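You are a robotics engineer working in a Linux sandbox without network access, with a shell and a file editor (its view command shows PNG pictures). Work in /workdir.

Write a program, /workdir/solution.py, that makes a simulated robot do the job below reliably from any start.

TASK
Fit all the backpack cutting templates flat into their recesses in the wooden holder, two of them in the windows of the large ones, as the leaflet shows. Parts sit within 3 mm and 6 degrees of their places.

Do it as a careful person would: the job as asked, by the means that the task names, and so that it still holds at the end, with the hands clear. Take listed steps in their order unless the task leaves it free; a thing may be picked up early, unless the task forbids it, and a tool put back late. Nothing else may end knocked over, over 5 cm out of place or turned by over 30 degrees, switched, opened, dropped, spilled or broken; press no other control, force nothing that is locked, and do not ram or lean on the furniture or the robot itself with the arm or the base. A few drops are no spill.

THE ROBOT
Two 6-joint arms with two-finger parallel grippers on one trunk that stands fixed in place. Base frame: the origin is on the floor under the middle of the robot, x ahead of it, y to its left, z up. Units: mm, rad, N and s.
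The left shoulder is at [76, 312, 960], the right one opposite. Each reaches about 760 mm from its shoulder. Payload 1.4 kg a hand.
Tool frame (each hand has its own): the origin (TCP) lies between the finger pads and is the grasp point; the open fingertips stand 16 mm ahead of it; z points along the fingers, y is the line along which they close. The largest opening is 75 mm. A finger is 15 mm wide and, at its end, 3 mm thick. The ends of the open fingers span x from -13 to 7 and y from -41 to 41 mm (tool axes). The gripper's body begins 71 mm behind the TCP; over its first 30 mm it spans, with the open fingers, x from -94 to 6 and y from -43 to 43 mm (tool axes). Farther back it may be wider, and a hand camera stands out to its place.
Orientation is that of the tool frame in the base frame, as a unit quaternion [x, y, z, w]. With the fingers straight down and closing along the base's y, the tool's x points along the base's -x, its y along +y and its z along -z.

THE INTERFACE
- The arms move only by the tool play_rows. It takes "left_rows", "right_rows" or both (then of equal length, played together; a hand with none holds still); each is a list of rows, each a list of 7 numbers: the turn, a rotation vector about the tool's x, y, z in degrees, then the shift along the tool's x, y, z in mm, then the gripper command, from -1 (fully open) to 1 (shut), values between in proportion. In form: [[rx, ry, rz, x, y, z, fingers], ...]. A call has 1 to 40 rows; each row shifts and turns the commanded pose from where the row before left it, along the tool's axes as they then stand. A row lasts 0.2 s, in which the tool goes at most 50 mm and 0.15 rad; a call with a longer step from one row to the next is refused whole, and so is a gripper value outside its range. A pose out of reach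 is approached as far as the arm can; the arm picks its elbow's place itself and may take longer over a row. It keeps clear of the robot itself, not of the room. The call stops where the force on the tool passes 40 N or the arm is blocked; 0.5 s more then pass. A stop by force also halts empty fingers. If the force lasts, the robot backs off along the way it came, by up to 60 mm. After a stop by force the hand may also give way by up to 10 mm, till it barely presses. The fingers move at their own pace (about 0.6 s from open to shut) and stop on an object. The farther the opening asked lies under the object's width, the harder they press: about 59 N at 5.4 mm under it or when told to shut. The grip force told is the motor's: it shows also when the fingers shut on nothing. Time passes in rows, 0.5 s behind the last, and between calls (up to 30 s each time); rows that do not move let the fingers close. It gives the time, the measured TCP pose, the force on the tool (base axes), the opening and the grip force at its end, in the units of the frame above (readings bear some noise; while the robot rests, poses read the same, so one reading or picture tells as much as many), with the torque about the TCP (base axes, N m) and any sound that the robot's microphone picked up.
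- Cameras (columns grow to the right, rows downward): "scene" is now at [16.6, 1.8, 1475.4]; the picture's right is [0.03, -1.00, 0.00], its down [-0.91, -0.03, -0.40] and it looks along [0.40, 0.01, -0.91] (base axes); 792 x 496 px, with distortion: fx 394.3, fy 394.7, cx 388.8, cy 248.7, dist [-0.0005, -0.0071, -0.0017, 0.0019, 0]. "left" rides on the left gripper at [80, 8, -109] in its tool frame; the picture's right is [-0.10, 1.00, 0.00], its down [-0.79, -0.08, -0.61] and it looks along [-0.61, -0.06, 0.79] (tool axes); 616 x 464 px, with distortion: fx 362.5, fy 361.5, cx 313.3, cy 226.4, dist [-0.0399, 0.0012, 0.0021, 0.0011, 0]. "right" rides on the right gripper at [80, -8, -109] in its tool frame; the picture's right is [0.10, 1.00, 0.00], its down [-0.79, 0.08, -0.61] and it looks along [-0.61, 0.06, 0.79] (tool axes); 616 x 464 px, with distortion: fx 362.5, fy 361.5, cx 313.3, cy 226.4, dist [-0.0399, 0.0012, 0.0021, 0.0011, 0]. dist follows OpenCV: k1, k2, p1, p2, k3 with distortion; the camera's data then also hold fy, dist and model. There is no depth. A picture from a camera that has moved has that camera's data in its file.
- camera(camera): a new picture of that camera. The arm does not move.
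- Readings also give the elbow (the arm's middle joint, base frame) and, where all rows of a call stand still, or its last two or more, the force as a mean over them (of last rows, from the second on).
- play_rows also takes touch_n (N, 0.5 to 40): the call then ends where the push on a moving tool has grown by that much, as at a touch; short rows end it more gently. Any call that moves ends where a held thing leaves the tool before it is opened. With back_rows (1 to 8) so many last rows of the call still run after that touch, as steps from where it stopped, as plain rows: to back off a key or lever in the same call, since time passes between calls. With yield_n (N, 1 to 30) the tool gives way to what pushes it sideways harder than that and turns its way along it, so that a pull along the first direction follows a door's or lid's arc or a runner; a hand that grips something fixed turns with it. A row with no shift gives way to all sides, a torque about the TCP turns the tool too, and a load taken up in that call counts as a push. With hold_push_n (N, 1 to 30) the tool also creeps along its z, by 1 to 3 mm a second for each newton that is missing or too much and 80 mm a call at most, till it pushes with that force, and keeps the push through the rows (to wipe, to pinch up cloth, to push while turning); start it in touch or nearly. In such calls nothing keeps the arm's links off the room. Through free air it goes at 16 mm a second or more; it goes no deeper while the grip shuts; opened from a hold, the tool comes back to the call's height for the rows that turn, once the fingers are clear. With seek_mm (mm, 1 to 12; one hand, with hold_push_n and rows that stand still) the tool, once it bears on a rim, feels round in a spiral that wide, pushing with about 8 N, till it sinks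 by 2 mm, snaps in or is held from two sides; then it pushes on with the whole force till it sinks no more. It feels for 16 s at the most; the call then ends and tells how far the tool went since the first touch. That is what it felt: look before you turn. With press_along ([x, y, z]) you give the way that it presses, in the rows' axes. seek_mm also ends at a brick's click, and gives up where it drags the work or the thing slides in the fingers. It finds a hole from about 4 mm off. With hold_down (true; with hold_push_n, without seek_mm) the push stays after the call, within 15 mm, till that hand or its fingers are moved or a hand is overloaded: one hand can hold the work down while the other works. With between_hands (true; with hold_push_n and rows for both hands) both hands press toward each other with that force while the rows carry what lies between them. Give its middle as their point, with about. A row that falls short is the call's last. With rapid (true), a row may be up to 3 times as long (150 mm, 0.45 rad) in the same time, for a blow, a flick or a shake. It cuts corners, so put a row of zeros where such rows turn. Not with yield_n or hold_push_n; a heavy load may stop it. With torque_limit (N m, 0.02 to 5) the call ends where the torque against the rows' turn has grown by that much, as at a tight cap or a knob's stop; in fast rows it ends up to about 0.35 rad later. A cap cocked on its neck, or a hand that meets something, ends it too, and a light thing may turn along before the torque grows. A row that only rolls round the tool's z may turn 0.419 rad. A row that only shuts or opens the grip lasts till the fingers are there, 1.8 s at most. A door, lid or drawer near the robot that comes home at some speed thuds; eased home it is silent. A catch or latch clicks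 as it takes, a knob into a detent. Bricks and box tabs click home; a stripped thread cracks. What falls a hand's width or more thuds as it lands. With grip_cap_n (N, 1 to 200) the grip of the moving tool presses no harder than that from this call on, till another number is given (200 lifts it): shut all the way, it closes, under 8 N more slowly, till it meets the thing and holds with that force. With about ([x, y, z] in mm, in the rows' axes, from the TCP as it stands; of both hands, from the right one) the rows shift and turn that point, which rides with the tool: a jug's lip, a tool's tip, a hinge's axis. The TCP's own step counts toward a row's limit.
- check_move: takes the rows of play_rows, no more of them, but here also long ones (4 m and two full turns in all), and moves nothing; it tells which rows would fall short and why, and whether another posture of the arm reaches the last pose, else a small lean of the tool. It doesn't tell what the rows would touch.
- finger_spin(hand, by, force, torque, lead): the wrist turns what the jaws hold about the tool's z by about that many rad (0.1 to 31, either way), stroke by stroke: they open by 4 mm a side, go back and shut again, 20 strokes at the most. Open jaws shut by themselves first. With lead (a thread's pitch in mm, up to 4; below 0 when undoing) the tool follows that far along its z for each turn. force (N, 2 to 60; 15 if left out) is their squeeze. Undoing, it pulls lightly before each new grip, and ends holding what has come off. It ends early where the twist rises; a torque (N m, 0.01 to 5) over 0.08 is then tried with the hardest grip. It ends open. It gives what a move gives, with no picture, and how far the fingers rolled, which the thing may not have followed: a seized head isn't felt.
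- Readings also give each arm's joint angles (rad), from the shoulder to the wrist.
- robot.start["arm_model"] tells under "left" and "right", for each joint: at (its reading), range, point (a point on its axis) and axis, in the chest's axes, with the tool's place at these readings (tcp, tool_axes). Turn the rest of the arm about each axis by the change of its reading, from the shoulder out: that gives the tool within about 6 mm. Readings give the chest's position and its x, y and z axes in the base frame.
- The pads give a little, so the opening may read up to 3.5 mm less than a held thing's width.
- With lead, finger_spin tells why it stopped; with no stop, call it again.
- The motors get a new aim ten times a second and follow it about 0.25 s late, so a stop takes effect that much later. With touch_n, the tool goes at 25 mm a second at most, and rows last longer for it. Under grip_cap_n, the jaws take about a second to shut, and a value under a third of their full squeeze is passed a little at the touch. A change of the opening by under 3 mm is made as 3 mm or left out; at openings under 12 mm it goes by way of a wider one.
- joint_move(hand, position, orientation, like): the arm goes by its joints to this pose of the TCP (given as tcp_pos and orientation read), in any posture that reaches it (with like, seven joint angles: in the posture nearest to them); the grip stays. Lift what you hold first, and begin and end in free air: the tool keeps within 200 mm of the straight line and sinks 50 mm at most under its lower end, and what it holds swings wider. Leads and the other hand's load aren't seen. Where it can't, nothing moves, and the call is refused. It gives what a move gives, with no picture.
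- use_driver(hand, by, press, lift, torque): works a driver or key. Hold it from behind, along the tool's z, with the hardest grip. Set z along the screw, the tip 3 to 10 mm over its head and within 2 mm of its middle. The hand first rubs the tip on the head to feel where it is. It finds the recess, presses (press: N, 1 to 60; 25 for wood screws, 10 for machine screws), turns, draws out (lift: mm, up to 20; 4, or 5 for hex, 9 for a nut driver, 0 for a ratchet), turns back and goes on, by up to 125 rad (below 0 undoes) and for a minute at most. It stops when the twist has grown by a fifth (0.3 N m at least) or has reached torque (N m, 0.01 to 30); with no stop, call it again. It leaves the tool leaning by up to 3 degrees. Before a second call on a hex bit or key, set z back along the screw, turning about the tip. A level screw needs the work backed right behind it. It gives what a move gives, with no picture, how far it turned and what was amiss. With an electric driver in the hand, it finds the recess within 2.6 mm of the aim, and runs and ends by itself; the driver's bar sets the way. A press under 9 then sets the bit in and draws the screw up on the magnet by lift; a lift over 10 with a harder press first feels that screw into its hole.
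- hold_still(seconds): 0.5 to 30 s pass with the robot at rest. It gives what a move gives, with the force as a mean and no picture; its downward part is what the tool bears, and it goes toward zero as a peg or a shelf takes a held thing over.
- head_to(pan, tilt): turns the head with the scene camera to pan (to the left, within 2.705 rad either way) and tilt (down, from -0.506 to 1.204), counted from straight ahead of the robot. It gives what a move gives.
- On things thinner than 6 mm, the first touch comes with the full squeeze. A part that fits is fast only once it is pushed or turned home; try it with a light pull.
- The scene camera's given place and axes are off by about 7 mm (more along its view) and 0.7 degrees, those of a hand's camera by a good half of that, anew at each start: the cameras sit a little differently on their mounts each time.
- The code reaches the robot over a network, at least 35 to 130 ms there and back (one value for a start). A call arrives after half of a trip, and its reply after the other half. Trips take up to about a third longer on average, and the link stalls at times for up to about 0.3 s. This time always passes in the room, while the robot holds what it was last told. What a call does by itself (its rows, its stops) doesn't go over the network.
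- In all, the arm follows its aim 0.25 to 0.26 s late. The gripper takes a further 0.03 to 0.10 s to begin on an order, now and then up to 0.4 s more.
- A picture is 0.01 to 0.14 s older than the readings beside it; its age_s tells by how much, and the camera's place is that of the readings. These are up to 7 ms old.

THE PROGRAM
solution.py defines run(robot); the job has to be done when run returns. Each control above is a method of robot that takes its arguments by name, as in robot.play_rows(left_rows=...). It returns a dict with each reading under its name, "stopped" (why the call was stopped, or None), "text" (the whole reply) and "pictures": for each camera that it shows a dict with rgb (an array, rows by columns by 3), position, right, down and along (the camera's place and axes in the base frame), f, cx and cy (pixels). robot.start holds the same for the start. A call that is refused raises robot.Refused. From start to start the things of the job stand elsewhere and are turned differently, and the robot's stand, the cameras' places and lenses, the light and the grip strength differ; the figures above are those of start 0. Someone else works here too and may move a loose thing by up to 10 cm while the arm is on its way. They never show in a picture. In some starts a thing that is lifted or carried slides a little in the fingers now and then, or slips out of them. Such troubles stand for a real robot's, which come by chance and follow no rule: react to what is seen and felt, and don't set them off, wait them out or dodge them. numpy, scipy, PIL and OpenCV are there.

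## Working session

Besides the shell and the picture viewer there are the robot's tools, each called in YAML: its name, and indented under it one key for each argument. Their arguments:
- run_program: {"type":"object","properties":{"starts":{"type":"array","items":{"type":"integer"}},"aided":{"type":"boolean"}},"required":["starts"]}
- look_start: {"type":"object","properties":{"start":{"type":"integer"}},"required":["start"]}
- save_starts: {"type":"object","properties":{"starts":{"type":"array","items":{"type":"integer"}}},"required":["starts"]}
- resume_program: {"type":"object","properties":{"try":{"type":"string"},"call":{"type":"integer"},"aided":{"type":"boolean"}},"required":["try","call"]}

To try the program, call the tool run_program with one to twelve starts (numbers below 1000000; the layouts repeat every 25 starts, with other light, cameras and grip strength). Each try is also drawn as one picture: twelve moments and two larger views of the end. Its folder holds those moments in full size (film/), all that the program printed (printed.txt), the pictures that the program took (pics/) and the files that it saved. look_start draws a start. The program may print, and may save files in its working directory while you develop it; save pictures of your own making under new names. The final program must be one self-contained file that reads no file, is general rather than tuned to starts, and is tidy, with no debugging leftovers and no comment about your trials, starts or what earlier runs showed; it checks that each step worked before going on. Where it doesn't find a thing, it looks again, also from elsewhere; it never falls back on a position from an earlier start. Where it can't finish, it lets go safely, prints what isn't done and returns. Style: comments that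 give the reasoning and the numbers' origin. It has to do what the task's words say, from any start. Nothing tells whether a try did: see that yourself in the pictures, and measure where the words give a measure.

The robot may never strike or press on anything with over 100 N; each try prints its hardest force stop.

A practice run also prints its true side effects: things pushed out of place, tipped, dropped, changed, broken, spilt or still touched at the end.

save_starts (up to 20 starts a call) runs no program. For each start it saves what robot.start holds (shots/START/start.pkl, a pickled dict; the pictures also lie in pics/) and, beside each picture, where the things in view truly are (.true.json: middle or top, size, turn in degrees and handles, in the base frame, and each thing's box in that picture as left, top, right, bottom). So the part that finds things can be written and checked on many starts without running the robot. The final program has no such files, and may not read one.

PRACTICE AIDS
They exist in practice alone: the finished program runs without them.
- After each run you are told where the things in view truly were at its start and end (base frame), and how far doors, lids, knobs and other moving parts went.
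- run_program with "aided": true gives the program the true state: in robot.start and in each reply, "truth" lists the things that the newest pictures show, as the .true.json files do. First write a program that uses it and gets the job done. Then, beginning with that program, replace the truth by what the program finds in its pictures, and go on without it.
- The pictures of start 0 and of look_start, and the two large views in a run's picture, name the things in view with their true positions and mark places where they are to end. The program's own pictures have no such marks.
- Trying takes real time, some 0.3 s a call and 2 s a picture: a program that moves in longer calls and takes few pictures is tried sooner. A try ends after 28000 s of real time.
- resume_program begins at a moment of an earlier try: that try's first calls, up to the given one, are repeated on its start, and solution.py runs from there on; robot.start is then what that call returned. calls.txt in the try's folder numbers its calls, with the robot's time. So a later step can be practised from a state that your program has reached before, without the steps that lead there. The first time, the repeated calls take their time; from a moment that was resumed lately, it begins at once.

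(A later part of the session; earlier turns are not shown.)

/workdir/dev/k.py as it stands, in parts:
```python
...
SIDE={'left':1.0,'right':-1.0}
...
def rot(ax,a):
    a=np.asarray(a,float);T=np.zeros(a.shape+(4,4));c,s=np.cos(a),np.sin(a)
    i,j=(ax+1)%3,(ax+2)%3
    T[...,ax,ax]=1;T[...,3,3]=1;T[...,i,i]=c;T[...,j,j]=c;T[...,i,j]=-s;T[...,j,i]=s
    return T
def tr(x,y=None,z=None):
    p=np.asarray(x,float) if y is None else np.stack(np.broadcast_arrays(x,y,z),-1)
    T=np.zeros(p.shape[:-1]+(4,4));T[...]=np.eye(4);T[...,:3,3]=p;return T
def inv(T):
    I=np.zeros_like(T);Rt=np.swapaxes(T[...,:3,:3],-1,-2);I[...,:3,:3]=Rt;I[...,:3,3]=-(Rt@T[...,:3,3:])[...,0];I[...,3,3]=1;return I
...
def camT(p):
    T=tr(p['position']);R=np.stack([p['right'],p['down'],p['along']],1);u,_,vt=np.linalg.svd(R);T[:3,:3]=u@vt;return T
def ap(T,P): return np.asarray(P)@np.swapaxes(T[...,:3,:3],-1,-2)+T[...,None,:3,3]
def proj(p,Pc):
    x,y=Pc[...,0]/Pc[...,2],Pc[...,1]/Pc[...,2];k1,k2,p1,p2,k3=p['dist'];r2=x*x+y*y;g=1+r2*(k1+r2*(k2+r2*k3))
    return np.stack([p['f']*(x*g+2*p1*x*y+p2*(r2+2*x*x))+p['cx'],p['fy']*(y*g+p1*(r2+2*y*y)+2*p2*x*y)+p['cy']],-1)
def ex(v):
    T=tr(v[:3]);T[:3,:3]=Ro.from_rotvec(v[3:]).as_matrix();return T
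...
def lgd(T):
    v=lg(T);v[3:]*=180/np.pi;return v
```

View /workdir/v/a.png

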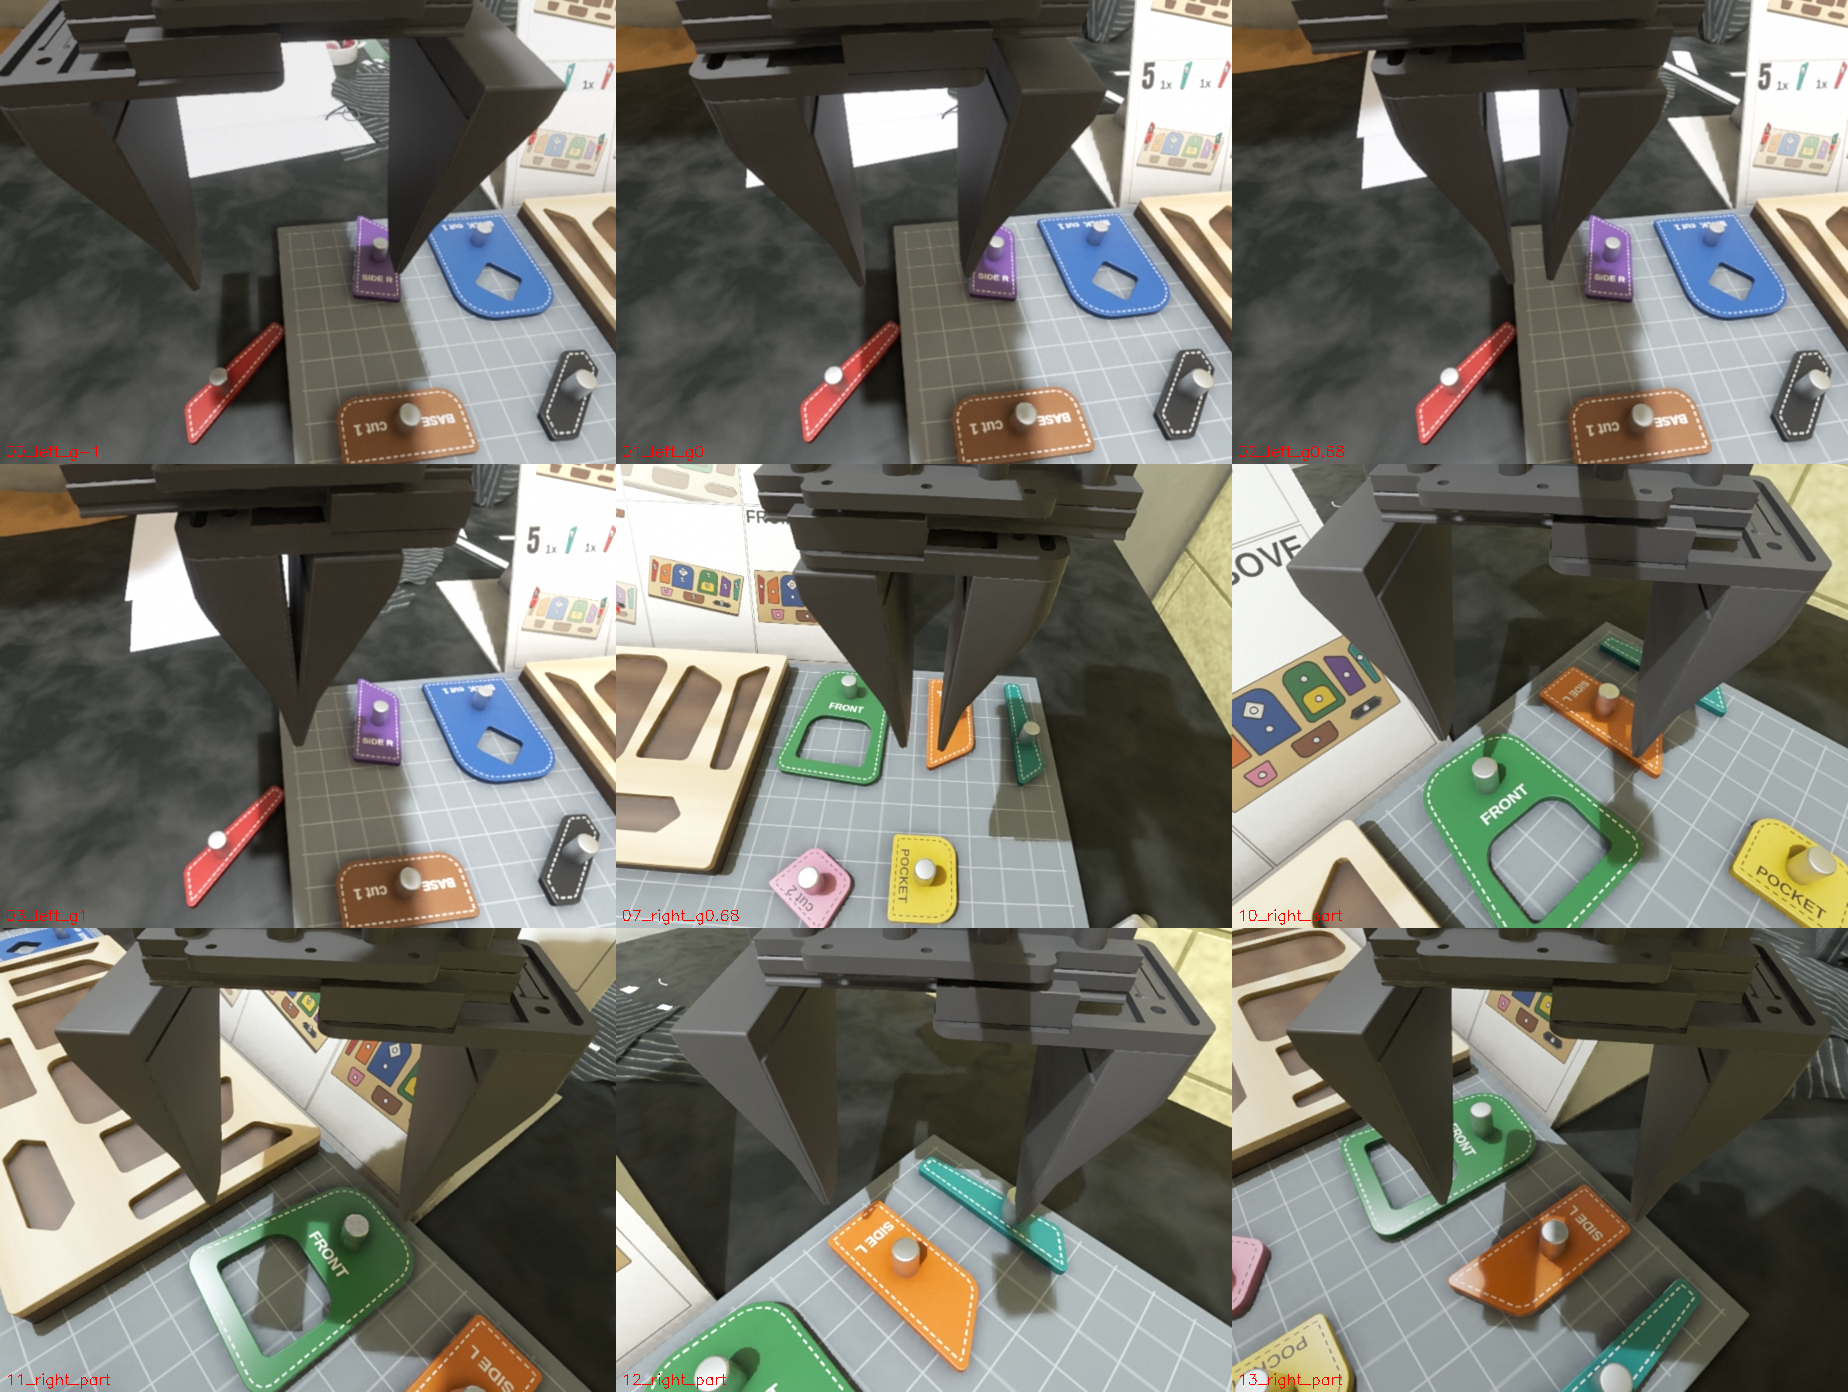

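View /workdir/v/b.png

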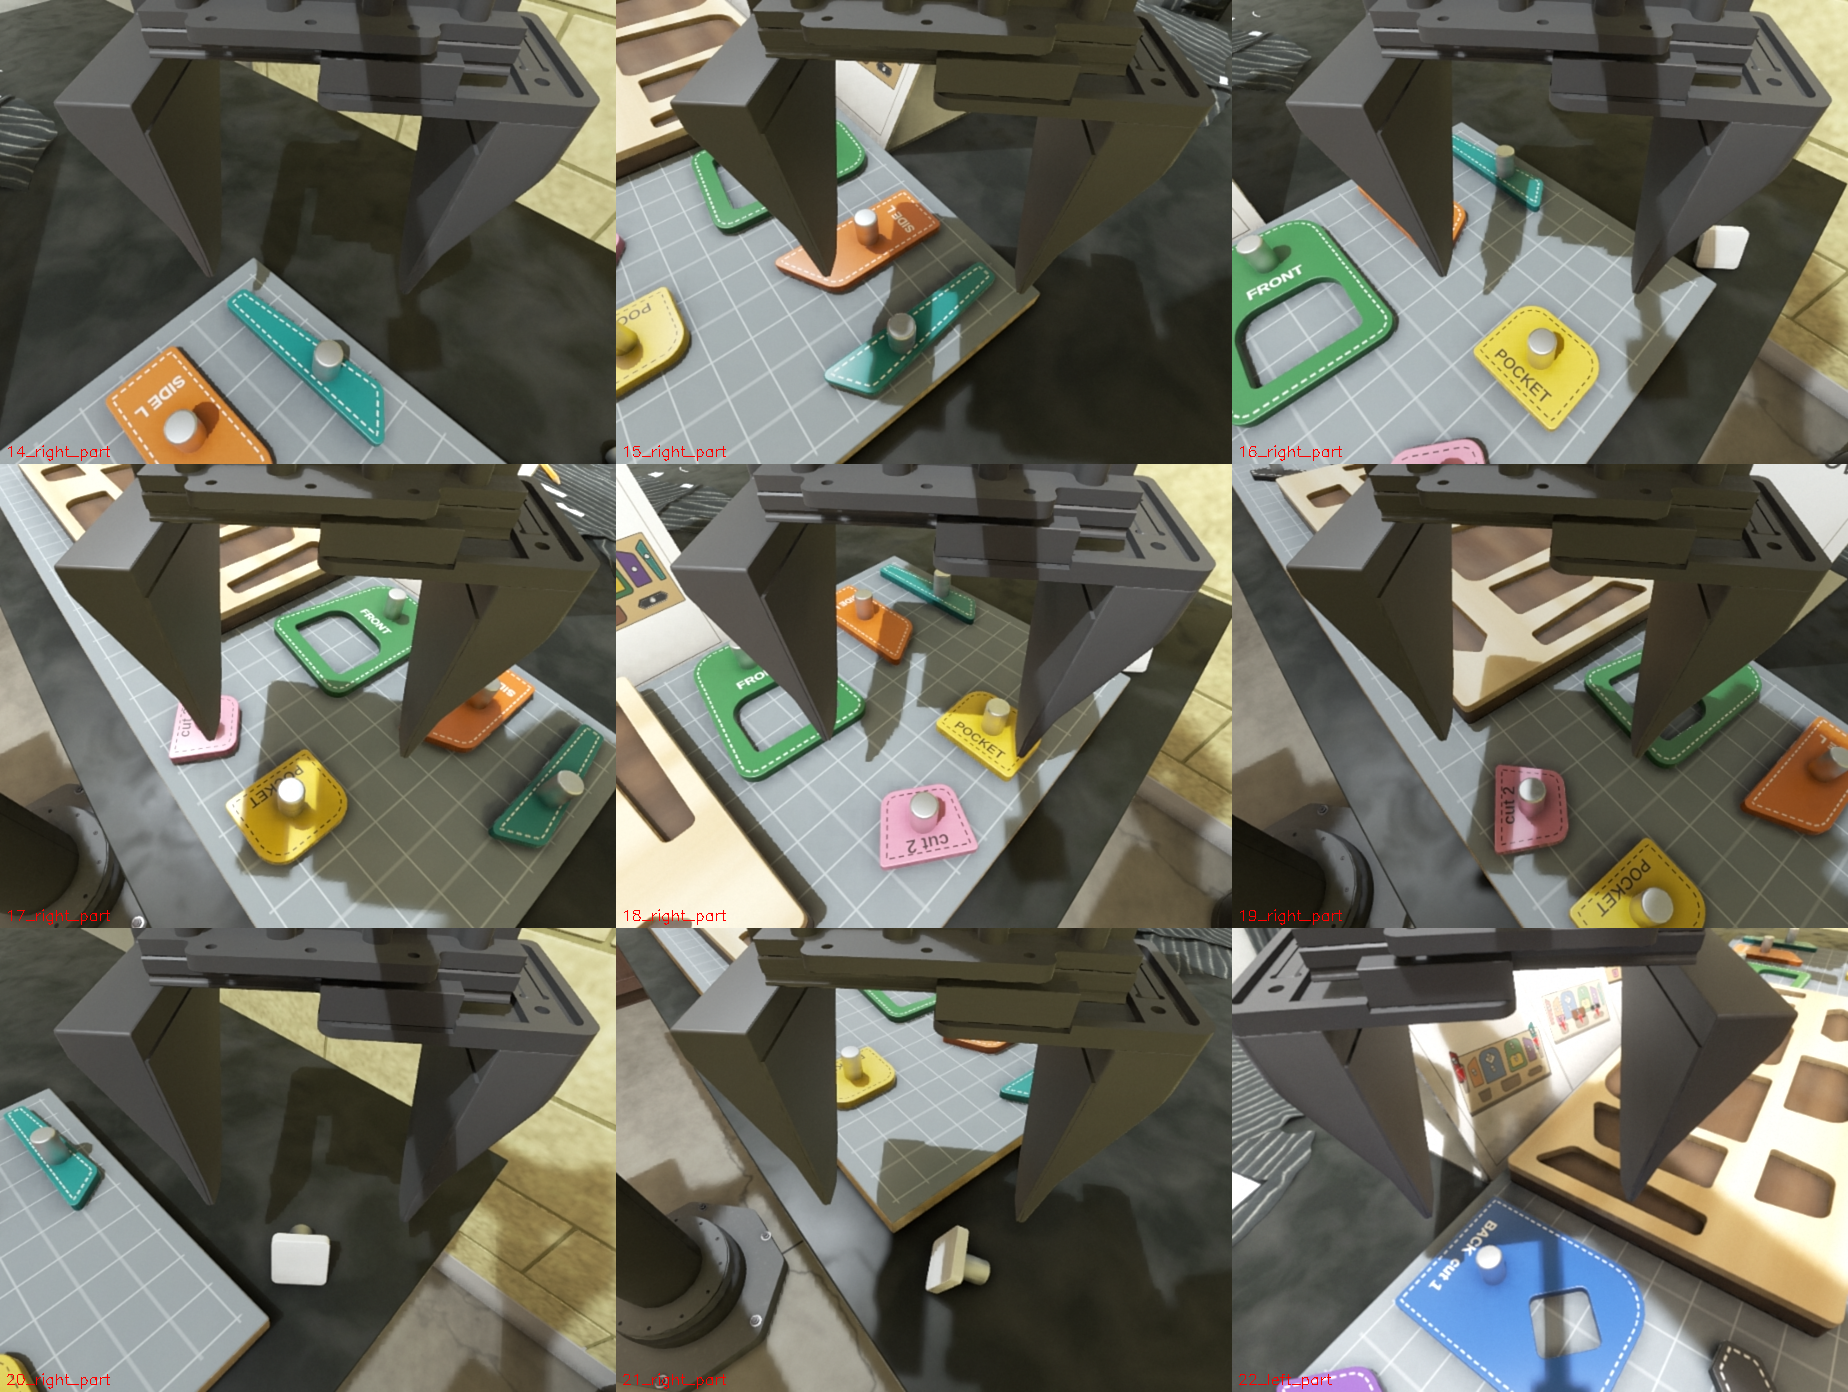

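View /workdir/v/d.png

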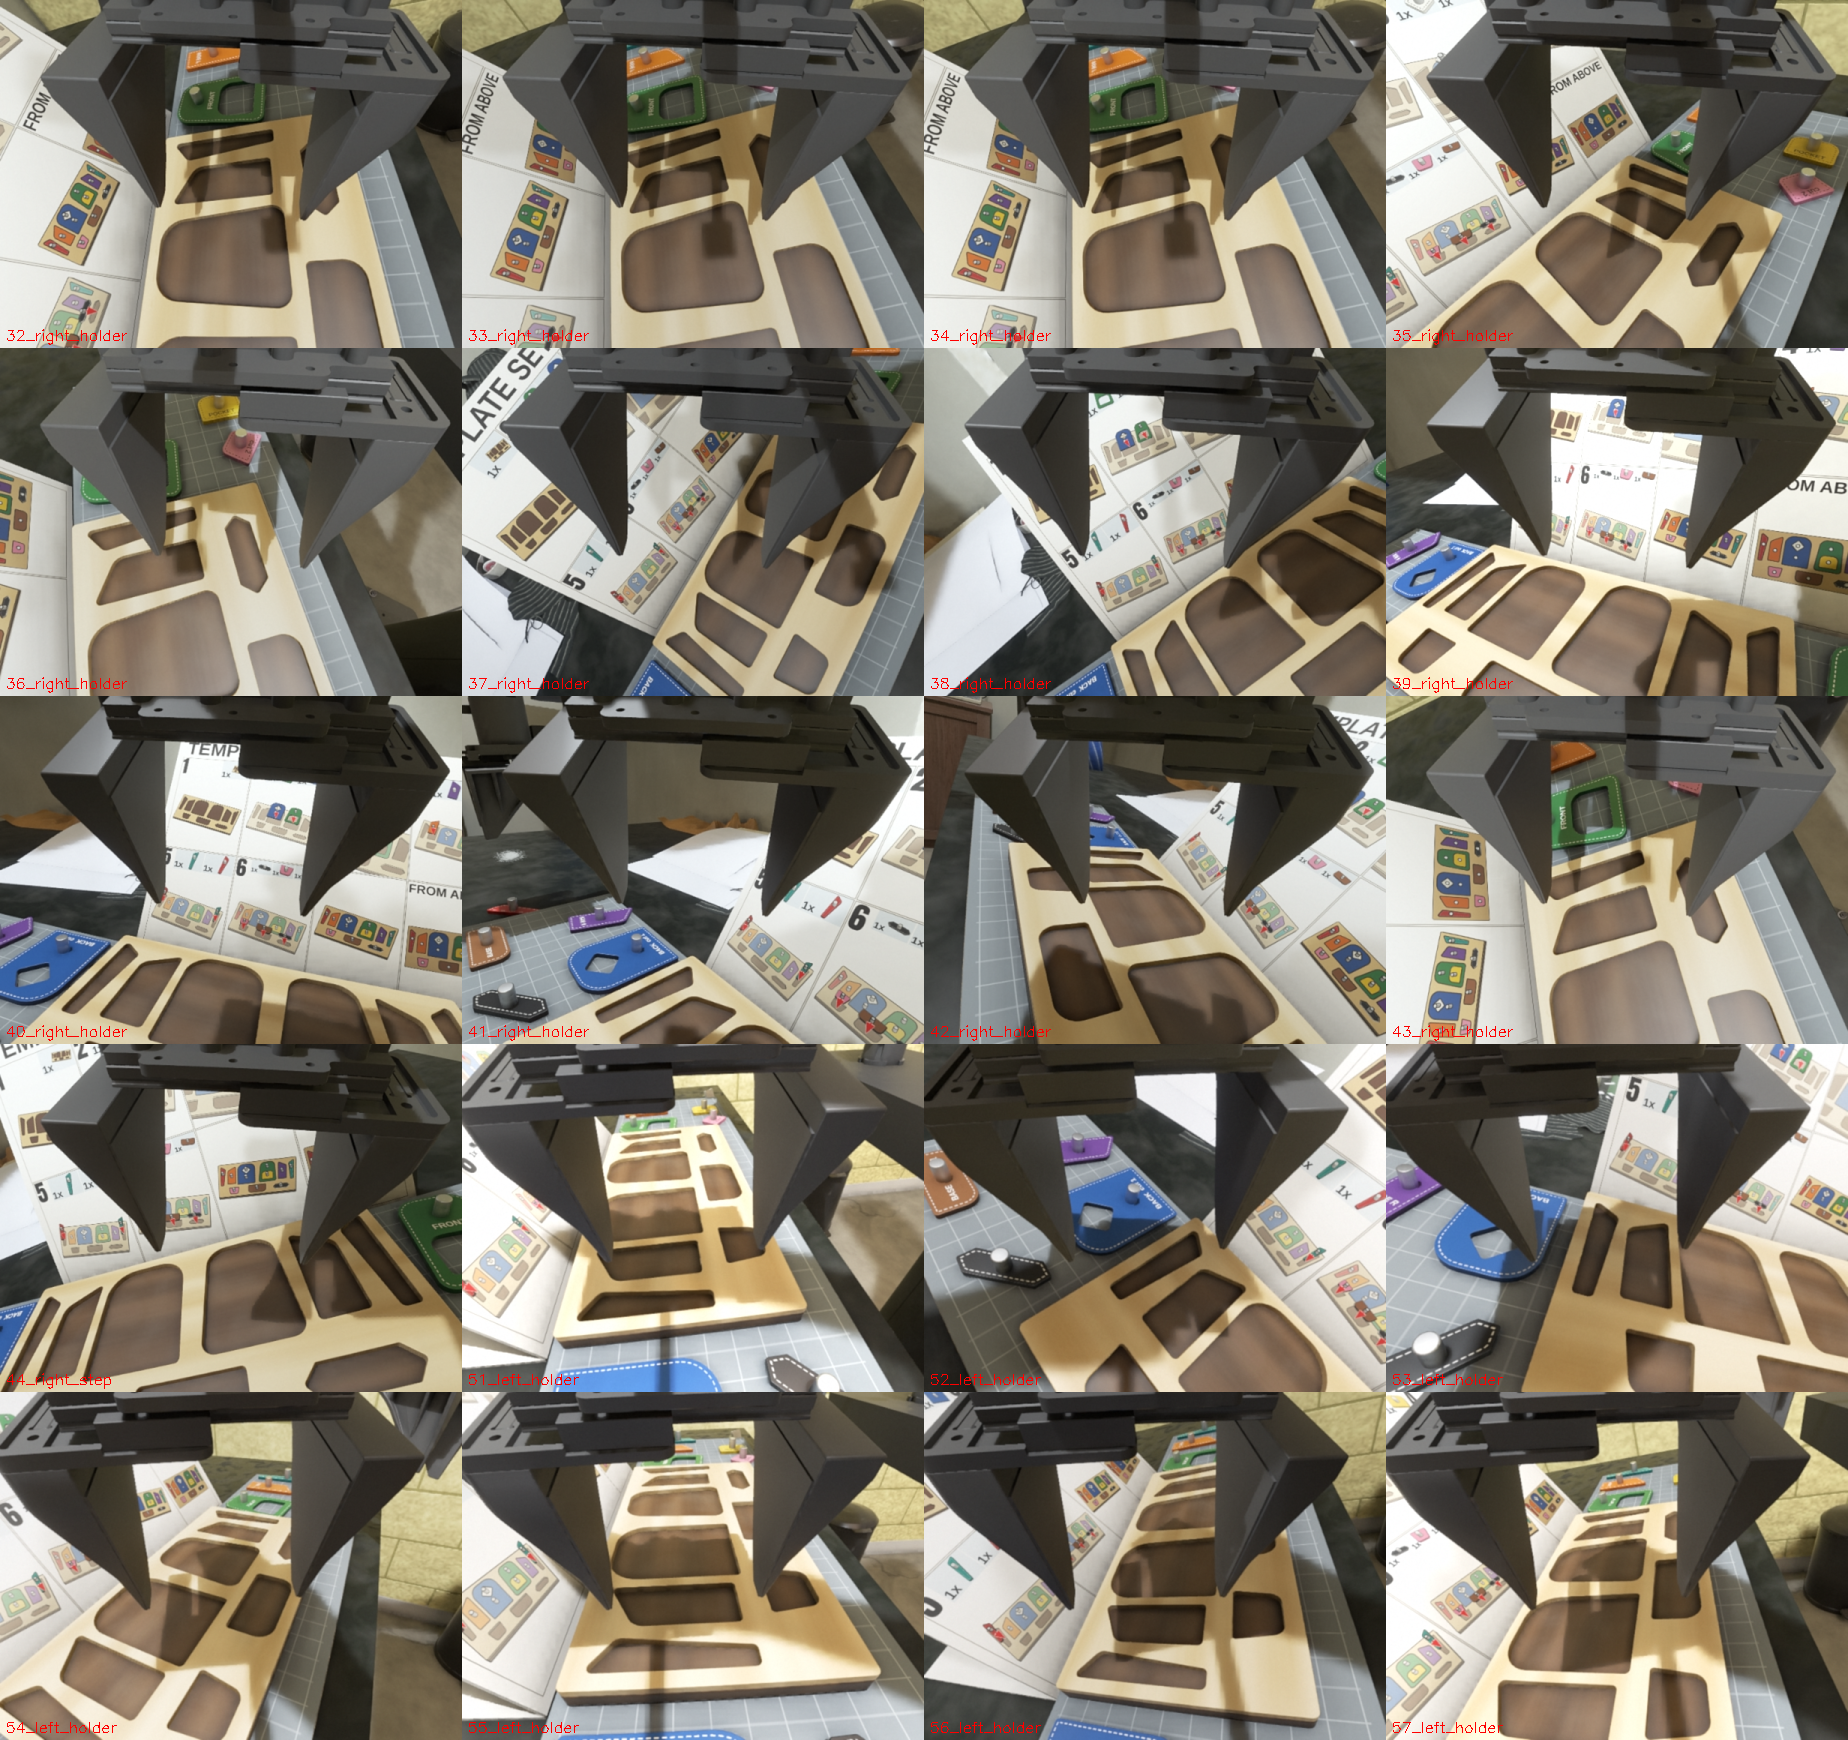

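```bash
cd /workdir; cat > dev/crop.py <<'E'
import sys,cv2,numpy as np
out=sys.argv[1];sc=float(sys.argv[2]);a=sys.argv[3:];ims=[]
for i in range(0,len(a),5):
    im=cv2.imread(a[i])
    if 'scene' not in a[i] and 'film' not in a[i]: im=im[::-1,::-1]
    x0,y0,x1,y1=map(int,a[i+1:i+5]);ims.append(cv2.resize(im[y0:y1,x0:x1],None,fx=sc,fy=sc,interpolation=cv2.INTER_CUBIC))
H=max(i.shape[0] for i in ims)
cv2.imwrite(out,np.hstack([np.pad(i,((0,H-i.shape[0]),(0,0),(0,0))) for i in ims]))
E
python3 dev/crop.py v/a.png 4 v/e2/53_left_holder.png 220 180 440 420 v/e2/12_right_part.png 200 210 460 450
cat > dev/t3.py <<'E'
from k import *
import json
def rect(p,T,z,x0,x1,y0,y1,res):
    xs=np.arange(x1,x0,-res);ys=np.arange(y1,y0,-res)
    G=np.stack(np.broadcast_arrays(xs[:,None],ys[None,:],z),-1)
    uv=proj(p,ap(inv(T),G.reshape(-1,3))).reshape(len(xs),len(ys),2).astype('f4')
    return cv2.remap(p['rgb'],uv[...,0],uv[...,1],cv2.INTER_CUBIC)
if __name__=='__main__':
  acc=[];ref=None
  for s in [10,0,2,4,5,6,7,8,9,11,12,13,14,15,18]:
    st=pickle.load(open(f'shots/{s}/start.pkl','rb'));p=st['pictures']['scene']
    b=[t for t in json.load(open(f'shots/{s}/pics/000_scene.true.json'))['things'] if t['name'].startswith('back')][0]['centre']
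    hx,hy=b[0]-32,b[1]-232
    im=rect(p,camT(p),786,hx-110,hx+110,hy-200,hy+200,0.5).astype('f4');g=im.mean(2)
    if ref is None: ref=g
    m=np.zeros(g.shape,'u1');m[50:-60,40:-40]=1
    W=np.eye(3,dtype='f4');sh=cv2.minMaxLoc(cv2.matchTemplate(g,ref[80:-80,80:-80],cv2.TM_CCOEFF_NORMED))[3];W[0,2]=sh[0]-80;W[1,2]=sh[1]-80
    cc,W=cv2.findTransformECC(ref,g,W,cv2.MOTION_HOMOGRAPHY,(3,100,1e-6),None,5);print(s,cc,W[:2,2]/2)
    acc.append(cv2.warpPerspective(im,W,g.shape[::-1],flags=cv2.INTER_CUBIC|cv2.WARP_INVERSE_MAP))
  a=np.mean(acc,0);cv2.imwrite('v/b.png',cv2.resize(a[:,:,::-1],None,fx=2,fy=2))
E
python3 dev/t3.py
```

```text
10 1.0000000072741833 [0. 0.]
0 0.9846900395146074 [-11.32  -6.03]
2 0.9682626205916253 [-29.43  -6.27]
4 0.9765999687511543 [-9.33 -3.79]
5 0.9849381701139083 [ -9.83 -13.37]
6 0.9858932594518652 [-23.68 -14.3 ]
7 0.9843976969935079 [-13.35 -13.74]
8 0.9789251976949747 [-17.92 -20.09]
9 0.9697983844885183 [ -7.91 -23.48]
11 0.9768028978130078 [-4.98 -3.2 ]
12 0.9809720511496143 [-32.44 -29.62]
13 0.9766910902394775 [-19.55 -28.86]
14 0.9808315618574 [-35.26 -37.14]
15 0.9775272046473014 [-11.46 -15.33]
18 0.9728554775635943 [-15.44 -21.23][ WARN:0@2.577] global loadsave.cpp:1063 imwrite_ Unsupported depth image for selected encoder is fallbacked to CV_8U.
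```

View /workdir/v/a.png

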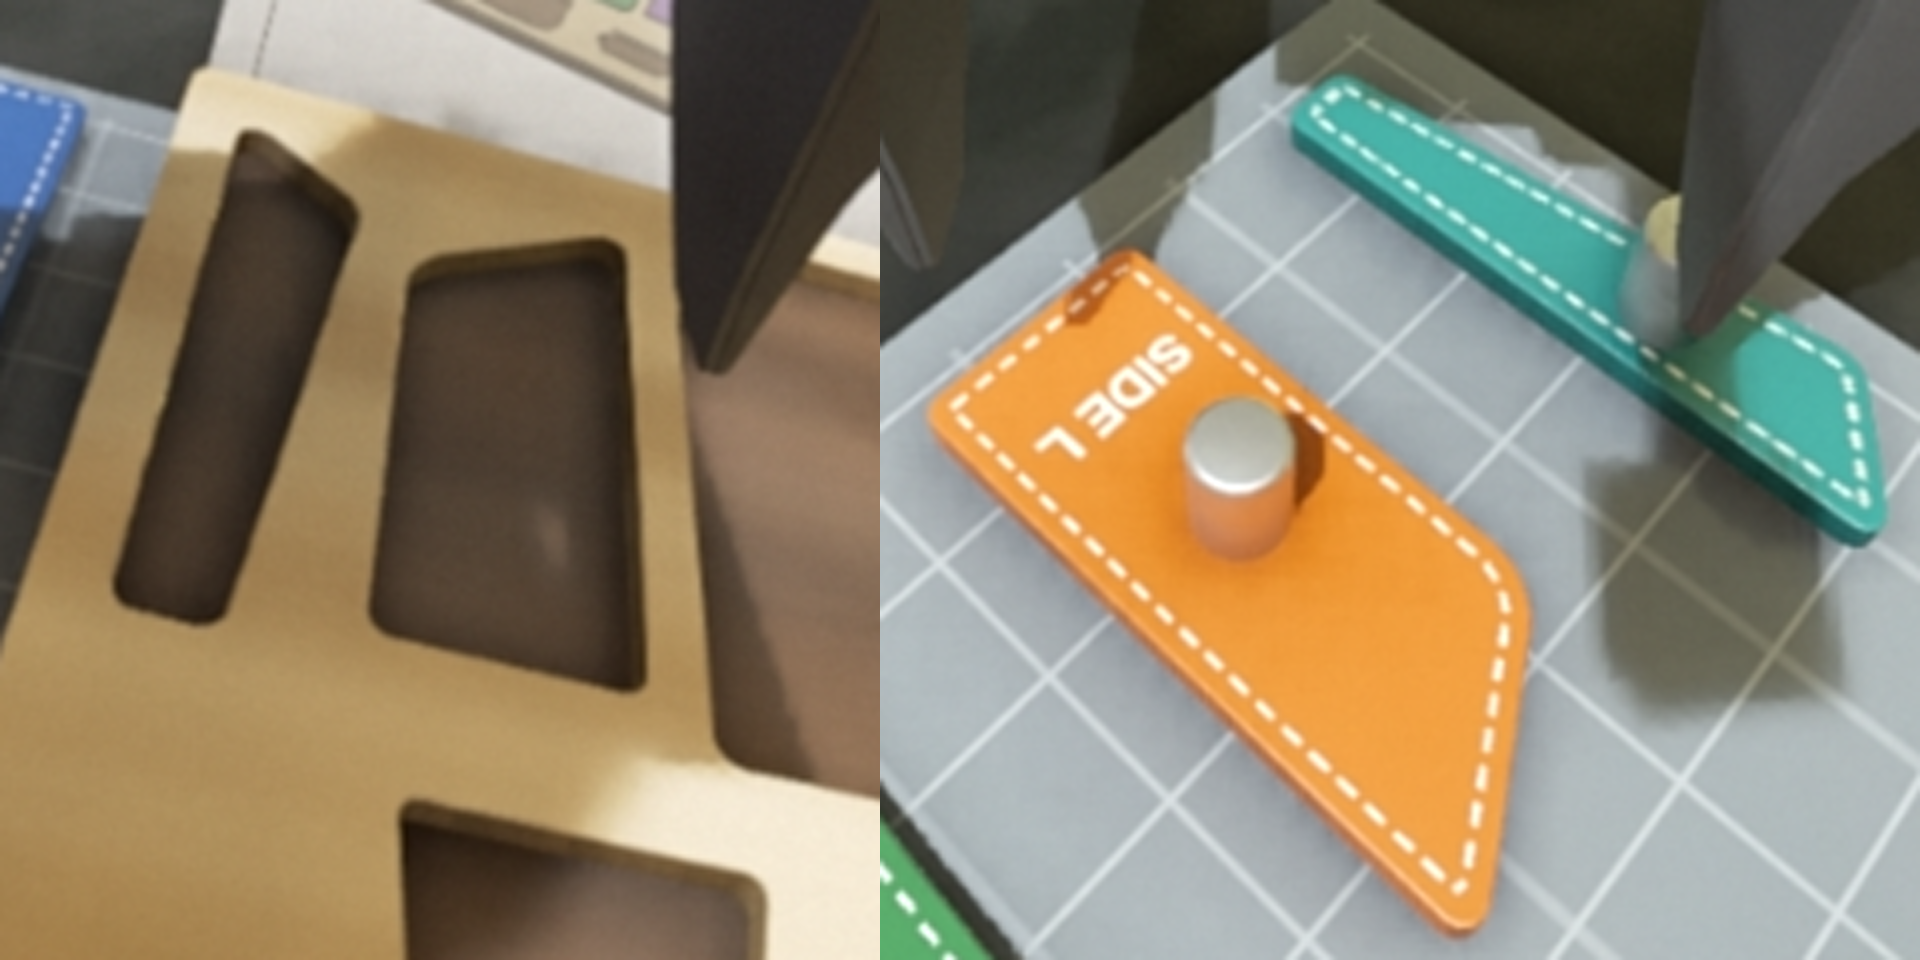

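View /workdir/v/b.png

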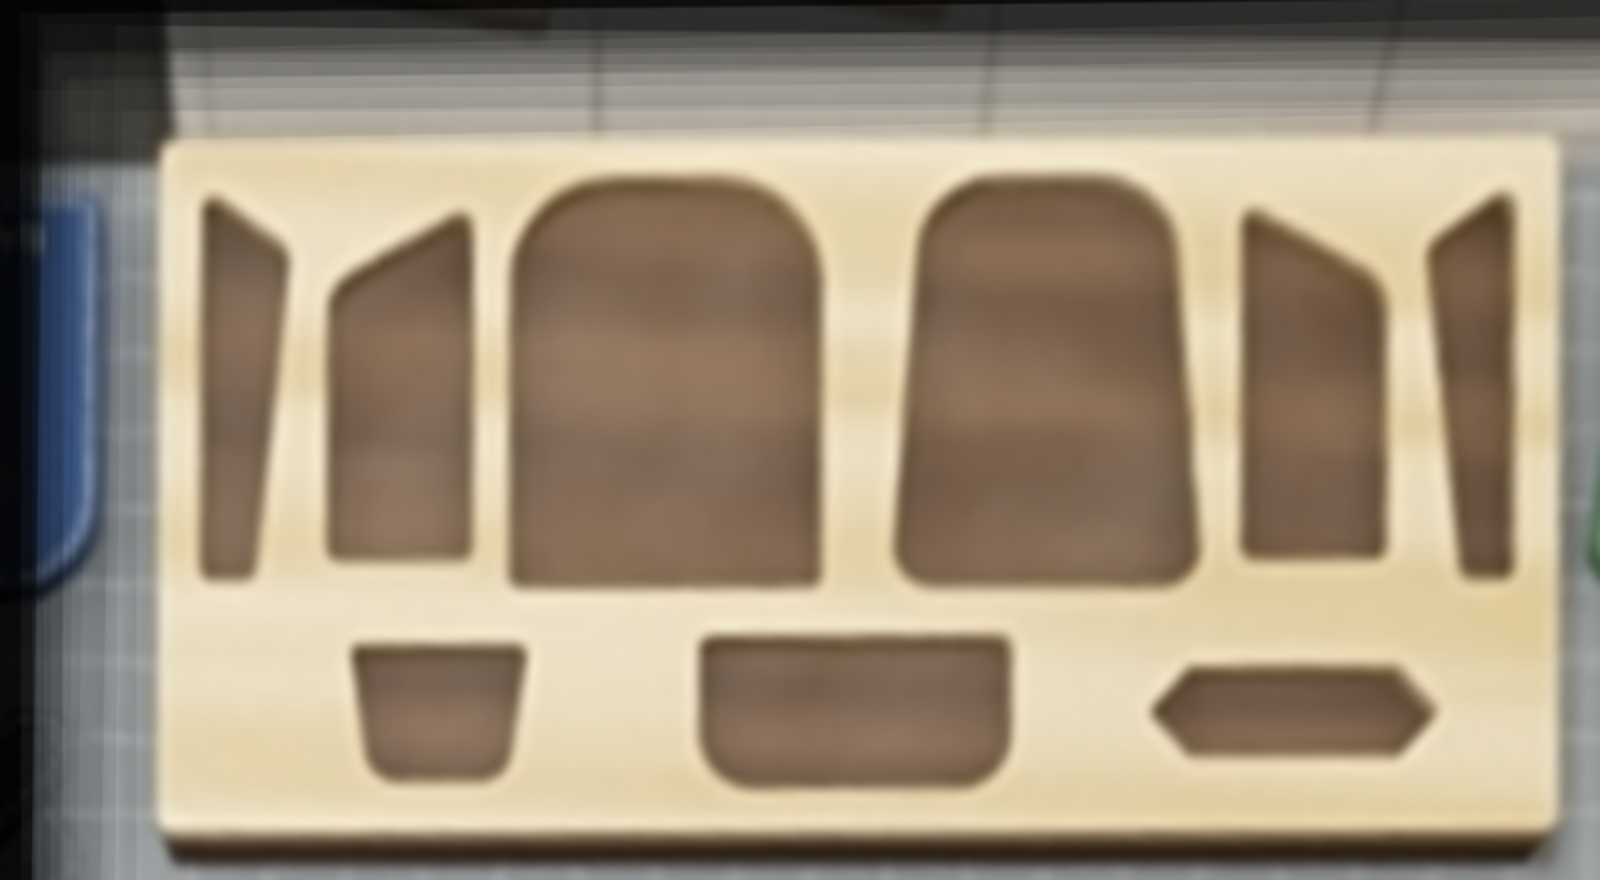

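```bash
cd /workdir; cat > dev/g.py <<'E'
from k import *
def outline(V,step=2.0,counts=None):
    """V: rows (x,y,r) counter-clockwise. returns points, outward normals, counts"""
    V=np.asarray(V,float);P,r=V[:,:2],V[:,2]
    d=np.roll(P,-1,0)-P;d/=np.linalg.norm(d,axis=1)[:,None];a1=np.arctan2(-d[:,0],d[:,1]);a0=np.roll(a1,1);turn=(a1-a0)%(2*np.pi)
    t=r*np.tan(turn/2);A=P+d*t[:,None];B=np.roll(P,-1,0)-d*np.roll(t,-1)[:,None];C=A-r[:,None]*np.c_[np.cos(a1),np.sin(a1)]
    pts=[];ns=[];cs=[]
    for i in range(len(P)):
        n=counts[2*i] if counts else max(1,int(round(r[i]*turn[i]/step)));a=a0[i]+turn[i]*(np.arange(n)+.5)/n;N=np.c_[np.cos(a),np.sin(a)];pts.append(C[i]+r[i]*N);ns.append(N);cs.append(n)
        n=counts[2*i+1] if counts else max(1,int(round(np.linalg.norm(B[i]-A[i])/step)));s=(np.arange(n)+.5)/n;pts.append(A[i]+s[:,None]*(B[i]-A[i]));ns.append(np.tile([np.cos(a1[i]),np.sin(a1[i])],(n,1)));cs.append(n)
    return np.vstack(pts),np.vstack(ns),cs
def samp(img,uv):
    sh=uv.shape[:-1];u=uv.reshape(-1,2).astype('f4');n=len(u);m=-n%1024
    u=np.vstack([u,np.zeros((m,2),'f4')]).reshape(-1,1024,2)
    o=cv2.remap(img,u,None,cv2.INTER_LINEAR,borderMode=cv2.BORDER_CONSTANT)
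    return o.reshape((-1,)+img.shape[2:])[:n].reshape(sh+img.shape[2:])
def normals(p,T,P,N):
    uv=proj(p,ap(T,P));t=proj(p,ap(T,P+0.2*np.c_[-N[:,1],N[:,0],N[:,2]*0]))-uv;t/=np.linalg.norm(t,axis=-1,keepdims=True)
    n=np.stack([t[...,1],-t[...,0]],-1);s=np.sign(((proj(p,ap(T,P+0.2*N))-uv)*n).sum(-1));return uv,n*s[...,None],t
def rect(p,Tcm,z,x0,x1,y0,y1,res):
    xs=np.arange(x0,x1,res)+res/2;ys=np.arange(y1,y0,-res)-res/2
    G=np.stack(np.broadcast_arrays(xs[None,:],ys[:,None],z),-1)
    uv=proj(p,ap(Tcm,G.reshape(-1,3))).reshape(len(ys),len(xs),2).astype('f4')
    return cv2.remap(p['rgb'],uv[...,0],uv[...,1],cv2.INTER_CUBIC),uv
def mir(V): return [(-x,y,r) for x,y,r in V][::-1]
def sh(V,dx,dy): return [(x+dx,y+dy,r) for x,y,r in V]
LS=[(-166,-24.5,4),(-151.5,-24.5,4),(-142.8,59,4),(-166,76,3)]
LG=[(-133.8,-19.5,4),(-97.2,-19.5,4),(-97.2,71.5,3),(-133.8,49.5,8)]
REC=dict(ls=LS,lg=LG,back=[(-88,-26,4),(-9,-26,4),(-9,78.5,27),(-88,78.5,27)],front=[(8,-26,9),(87,-26,9),(78,78.5,19),(17,78.5,19)],rg=mir(LG),rs=mir(LS),
 side=[(-123,-75,8),(-88.5,-75,8),(-83,-40,3),(-128.5,-40,3)],floor=[(-40,-76.5,14),(39,-76.5,14),(39,-37.5,4),(-40,-37.5,4)],
 handle=[(83,-68.5,3),(136,-68.5,3),(146,-57,3),(136,-45.5,3),(83,-45.5,3),(73,-57,3)],outer=[(-176,-88,6),(176,-88,6),(176,88,6),(-176,88,6)])
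E
cat > dev/hb.py <<'E'
from g import *
from scipy.optimize import least_squares
import itertools
log=pickle.load(open('runs/005_start10/log.pkl','rb'))
pics=[e for e in log if e['kind']=='pic']
TH=tr(432,-90,786)@rot(2,-np.pi/2)
# crude finger masks from median image
masks={}
for c in SIDE:
    ims=[e['p']['rgb'].max(2) for e in pics if e['c']==c and e['tag'] in('holder','part')]
    m=np.zeros(ims[0].shape,'u1')
    if c=='right': polys=[[(55,100),(210,285),(228,270),(228,65),(320,65),(320,110),(425,125),(397,275),(405,302),(560,175),(605,105),(530,0),(130,0)]]
    else: polys=[[(-5,105),(60,175),(195,298),(208,280),(180,100),(290,90),(290,45),(385,45),(383,280),(400,282),(572,90),(490,0),(40,0)]]
    for q in polys: cv2.fillPoly(m,[np.array(q)],1)
    masks[c]=1-cv2.dilate(m,np.ones((9,9),'u1'))[::-1,::-1].astype('f4')
    masks[c][:3]=0;masks[c][-3:]=0;masks[c][:,:3]=0;masks[c][:,-3:]=0
def model(R,step=2,counts=None):
    Ps=[];Ns=[];ids=[];cs={}
    for i,(k,V) in enumerate(R.items()):
        P,N,c=outline(V,step,counts and counts[k]);cs[k]=c
        if k=='outer': N=-N
        Ps.append(P);Ns.append(N);ids+= [i]*len(P)
    z=lambda A:np.c_[np.vstack(A),np.zeros(len(ids))]
    return z(Ps),z(Ns),np.array(ids),cs
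def measure(e,T,P,N,ids,R):
    p=e['p'];uv,n,t=normals(p,T,P,N);s=np.arange(-R-1,R+1.01,0.5)
    if 'L' not in e: e['L']=cv2.GaussianBlur(p['rgb'].astype('f4'),(0,0),0.5)
    pr=sum(samp(e['L'],uv[:,None]+n[:,None]*s[:,None]+k*t[:,None]) for k in(-1,0,1))/3
    lum=pr.mean(-1);g=(lum[:,2:]-lum[:,:-2])
    o=ids==9;g[o]=np.linalg.norm(pr[o,2:]-pr[o,:-2],axis=-1)/1.7
    s=s[1:-1];w=g*np.exp(-0.5*(s/(0.8*R))**2);i=np.clip(w.argmax(1),1,len(s)-2);a=np.arange(len(i))
    for _ in range(2): i=np.clip(i+(g[a,i+1]>g[a,i])*1-(g[a,i-1]>g[a,i])*1,1,len(s)-2)
    g0,g1,g2=g[a,i-1],g[a,i],g[a,i+1];d=s[i]+0.5*np.clip(0.5*(g0-g2)/np.minimum(g0-2*g1+g2,-1e-6),-1,1)
    vis=(samp(masks[e['c']],uv+n*R)>.9)&(samp(masks[e['c']],uv-n*R)>.9)&(ap(T,P)[:,2]>30)&(np.abs(ap(T,P)[:,:2]).max(1)<1.2*ap(T,P)[:,2])
    w=vis*np.clip((g1-3)/10,0,1)
    return uv+n*d[:,None],n,w,d,vis
def fitpose(e,T,P,N,ids,Rs):
    for R in Rs:
        q,n,w,d,vis=measure(e,T,P,N,ids,R)
        f=lambda v:((proj(e['p'],ap(ex(v)@T,P))-q)*n).sum(1)
        r=f(np.zeros(6));J=np.stack([(f(np.eye(6)[i]*1e-4)-r)/1e-4 for i in range(6)],1);v=np.zeros(6)
        for it in range(5):
            W=w/(1+((r+J@v)/(R*0.2))**2);v=-np.linalg.solve(J.T@(J*W[:,None])+np.diag([1e-2]*3+[100]*3),J.T@(W*r))
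        T=ex(v)@T
    q,n,w,d,vis=measure(e,T,P,N,ids,2)
    return T,(w*(abs(d)<1.2)).sum()/max(vis.sum(),50)
if __name__=='__main__':
    P,N,ids,cs=model(REC,4)
    use=[e for e in pics if e['tag'] in('holder','step')]+[pics[11],pics[22]]
    for e in use:
        T0=inv(camT(e['p']))@TH
        c=[fitpose(e,ex(np.r_[0,0,0,np.radians([a,b,0])])@T0,P,N,ids,[16,16,12,8,5,3]) for a,b in itertools.product([-4,0,4],repeat=2)]
        e['T'],sc=max(c,key=lambda x:x[1]);print(e['c'],round(sc,2),lgd(inv(camT(e['p']))@TH@inv(e['T'])))
    R={k:np.array(v,float) for k,v in REC.items()}
    for rnd in range(3):
        P,N,ids,cs=model(R,1.5)
        for e in use: e['T'],_=fitpose(e,e['T'],P,N,ids,[3,2,2]);e['m']=measure(e,e['T'],P,N,ids,2)
        keys=list(R);sizes=np.cumsum([0]+[R[k].size for k in keys])
        def unpack(x):
            D={k:x[sizes[i]:sizes[i+1]].reshape(-1,3).copy() for i,k in enumerate(keys)};D['outer'][:,:2]=R['outer'][:,:2];return D
        x0=np.concatenate([R[k].ravel() for k in keys]+[np.zeros(6*len(use))])
        def res(x):
            P,_,_,_=model(unpack(x),1.5,cs);o=[]
            for j,e in enumerate(use):
                q,n,w,d,vis=e['m'];v=x[sizes[-1]+6*j:][:6]*[1,1,1,.01,.01,.01];k=w>0.3
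                o.append(((proj(e['p'],ap(ex(v)@e['T'],P[k]))-q[k])*n[k]).sum(1)*w[k])
            return np.concatenate(o+[(x-x0)*0.05])
        s=least_squares(res,x0,loss='cauchy',f_scale=0.4,max_nfev=6);R=unpack(s.x)
        for j,e in enumerate(use): e['T']=ex(s.x[sizes[-1]+6*j:][:6]*[1,1,1,.01,.01,.01])@e['T']
        print('med',np.median(abs(s.fun)))
    for k in R: print(k,R[k].round(2).tolist())
    pickle.dump((R,[{k:v for k,v in e.items() if k not in 'Lm'} for e in use]),open('v/holder.pkl','wb'))
E
time python3 dev/hb.py
```

```text
right 0.77 [ 9.31 -1.56 -1.4  -2.2  -1.04  3.88]
right 0.8 [ 7.6  -0.16 -1.18 -1.7  -0.43  4.17]
right 0.8 [ 6.27 -1.59 -1.79 -1.83 -0.21  4.05]
right 0.83 [13.08 -2.37 -1.48 -2.7  -2.19  3.44]
right 0.76 [ 5.69 -2.88 -0.82 -2.2  -0.14  3.79]
right 0.85 [ 9.35 -3.95  0.54 -2.27 -1.27  3.  ]
right 0.89 [15.48 -2.81  0.88 -2.18 -2.73  2.39]
right 0.89 [14.51  3.14  0.65 -0.55 -3.5   1.04]
right 0.92 [18.47  1.06 -2.46 -2.32 -3.73  2.1 ]
right 0.95 [20.74  4.01  1.43 -0.76 -3.89  0.85]
right 0.93 [14.99  7.91  1.6  -0.06 -3.6   1.05]
right 0.79 [ 9.1  -1.48 -1.58 -2.03 -1.07  3.33]
right 0.92 [13.74 -0.32  0.42 -1.92 -3.35  1.6 ]
right 0.92 [15.   -0.91  0.04 -1.83 -3.16  1.39]
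right 0.9 [13.5  -0.46  0.61 -1.89 -3.33  1.53]
right 0.91 [13.55 -0.42  0.39 -1.88 -3.35  1.53]
right 0.91 [14.98 -1.04  0.35 -1.8  -3.14  1.37]
right 0.9 [13.95 -0.71  0.47 -1.88 -3.22  1.44]
right 0.91 [14.15 -0.47  0.28 -1.89 -3.28  1.49]
left 0.99 [-11.61   2.7   10.11  -1.82   3.86   3.58]
left 0.96 [ 3.6  -4.84 -1.81 -1.67 -3.79 -3.04]
left 0.96 [-2.99 -9.18  2.06 -4.56 -2.14 -1.48]
left 0.96 [-14.21  -2.96  10.58  -4.72   1.84   1.47]
left 0.96 [-12.15   2.45  11.32  -2.16   3.4    3.67]
left 0.98 [-14.5    2.55   7.52  -3.59   3.54   1.81]
left 0.96 [-13.06   2.81   9.27  -3.68   3.03   2.14]
right 0.96 [13.46  3.74  0.27  0.65 -4.1   1.32]
left 0.98 [-13.91  -7.97   8.4   -4.68   2.91   1.52]
med 0.14328112279015903
med 0.11042768489887968
med 0.0989503732178135
ls [[-165.73, -24.57, 4.04], [-151.41, -24.63, 3.95], [-142.36, 60.18, 4.32], [-165.55, 77.3, 3.82]]
lg [[-133.82, -19.66, 4.06], [-96.99, -19.62, 4.82], [-96.69, 72.2, 3.9], [-133.53, 50.97, 8.63]]
back [[-87.88, -26.61, 4.04], [-8.41, -26.6, 4.24], [-8.48, 78.64, 26.63], [-87.65, 78.5, 26.78]]
front [[7.93, -26.64, 10.88], [87.59, -26.62, 10.87], [79.48, 78.71, 20.61], [16.25, 78.62, 20.95]]
rg [[133.65, 51.01, 8.29], [96.31, 72.33, 3.76], [95.69, -19.58, 4.18], [133.82, -19.56, 4.2]]
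rs [[165.7, 77.28, 3.58], [142.29, 60.24, 4.18], [151.3, -24.52, 4.1], [165.86, -24.56, 4.07]]
side [[-122.74, -75.48, 8.24], [-87.69, -75.55, 8.23], [-82.37, -40.24, 2.96], [-127.82, -40.22, 2.85]]
floor [[-39.73, -77.51, 14.61], [39.44, -77.66, 14.8], [39.56, -38.11, 4.04], [-40.0, -38.17, 4.01]]
handle [[83.29, -69.67, 3.03], [136.11, -69.6, 3.06], [146.94, -57.82, 2.85], [136.14, -46.13, 3.03], [83.46, -46.12, 3.05], [72.8, -57.74, 2.93]]
outer [[-176.0, -88.0, 5.56], [176.0, -88.0, 5.89], [176.0, 88.0, 5.73], [-176.0, 88.0, 5.21]]
real	0m32.459s
user	0m34.121s
sys	0m1.974s
```

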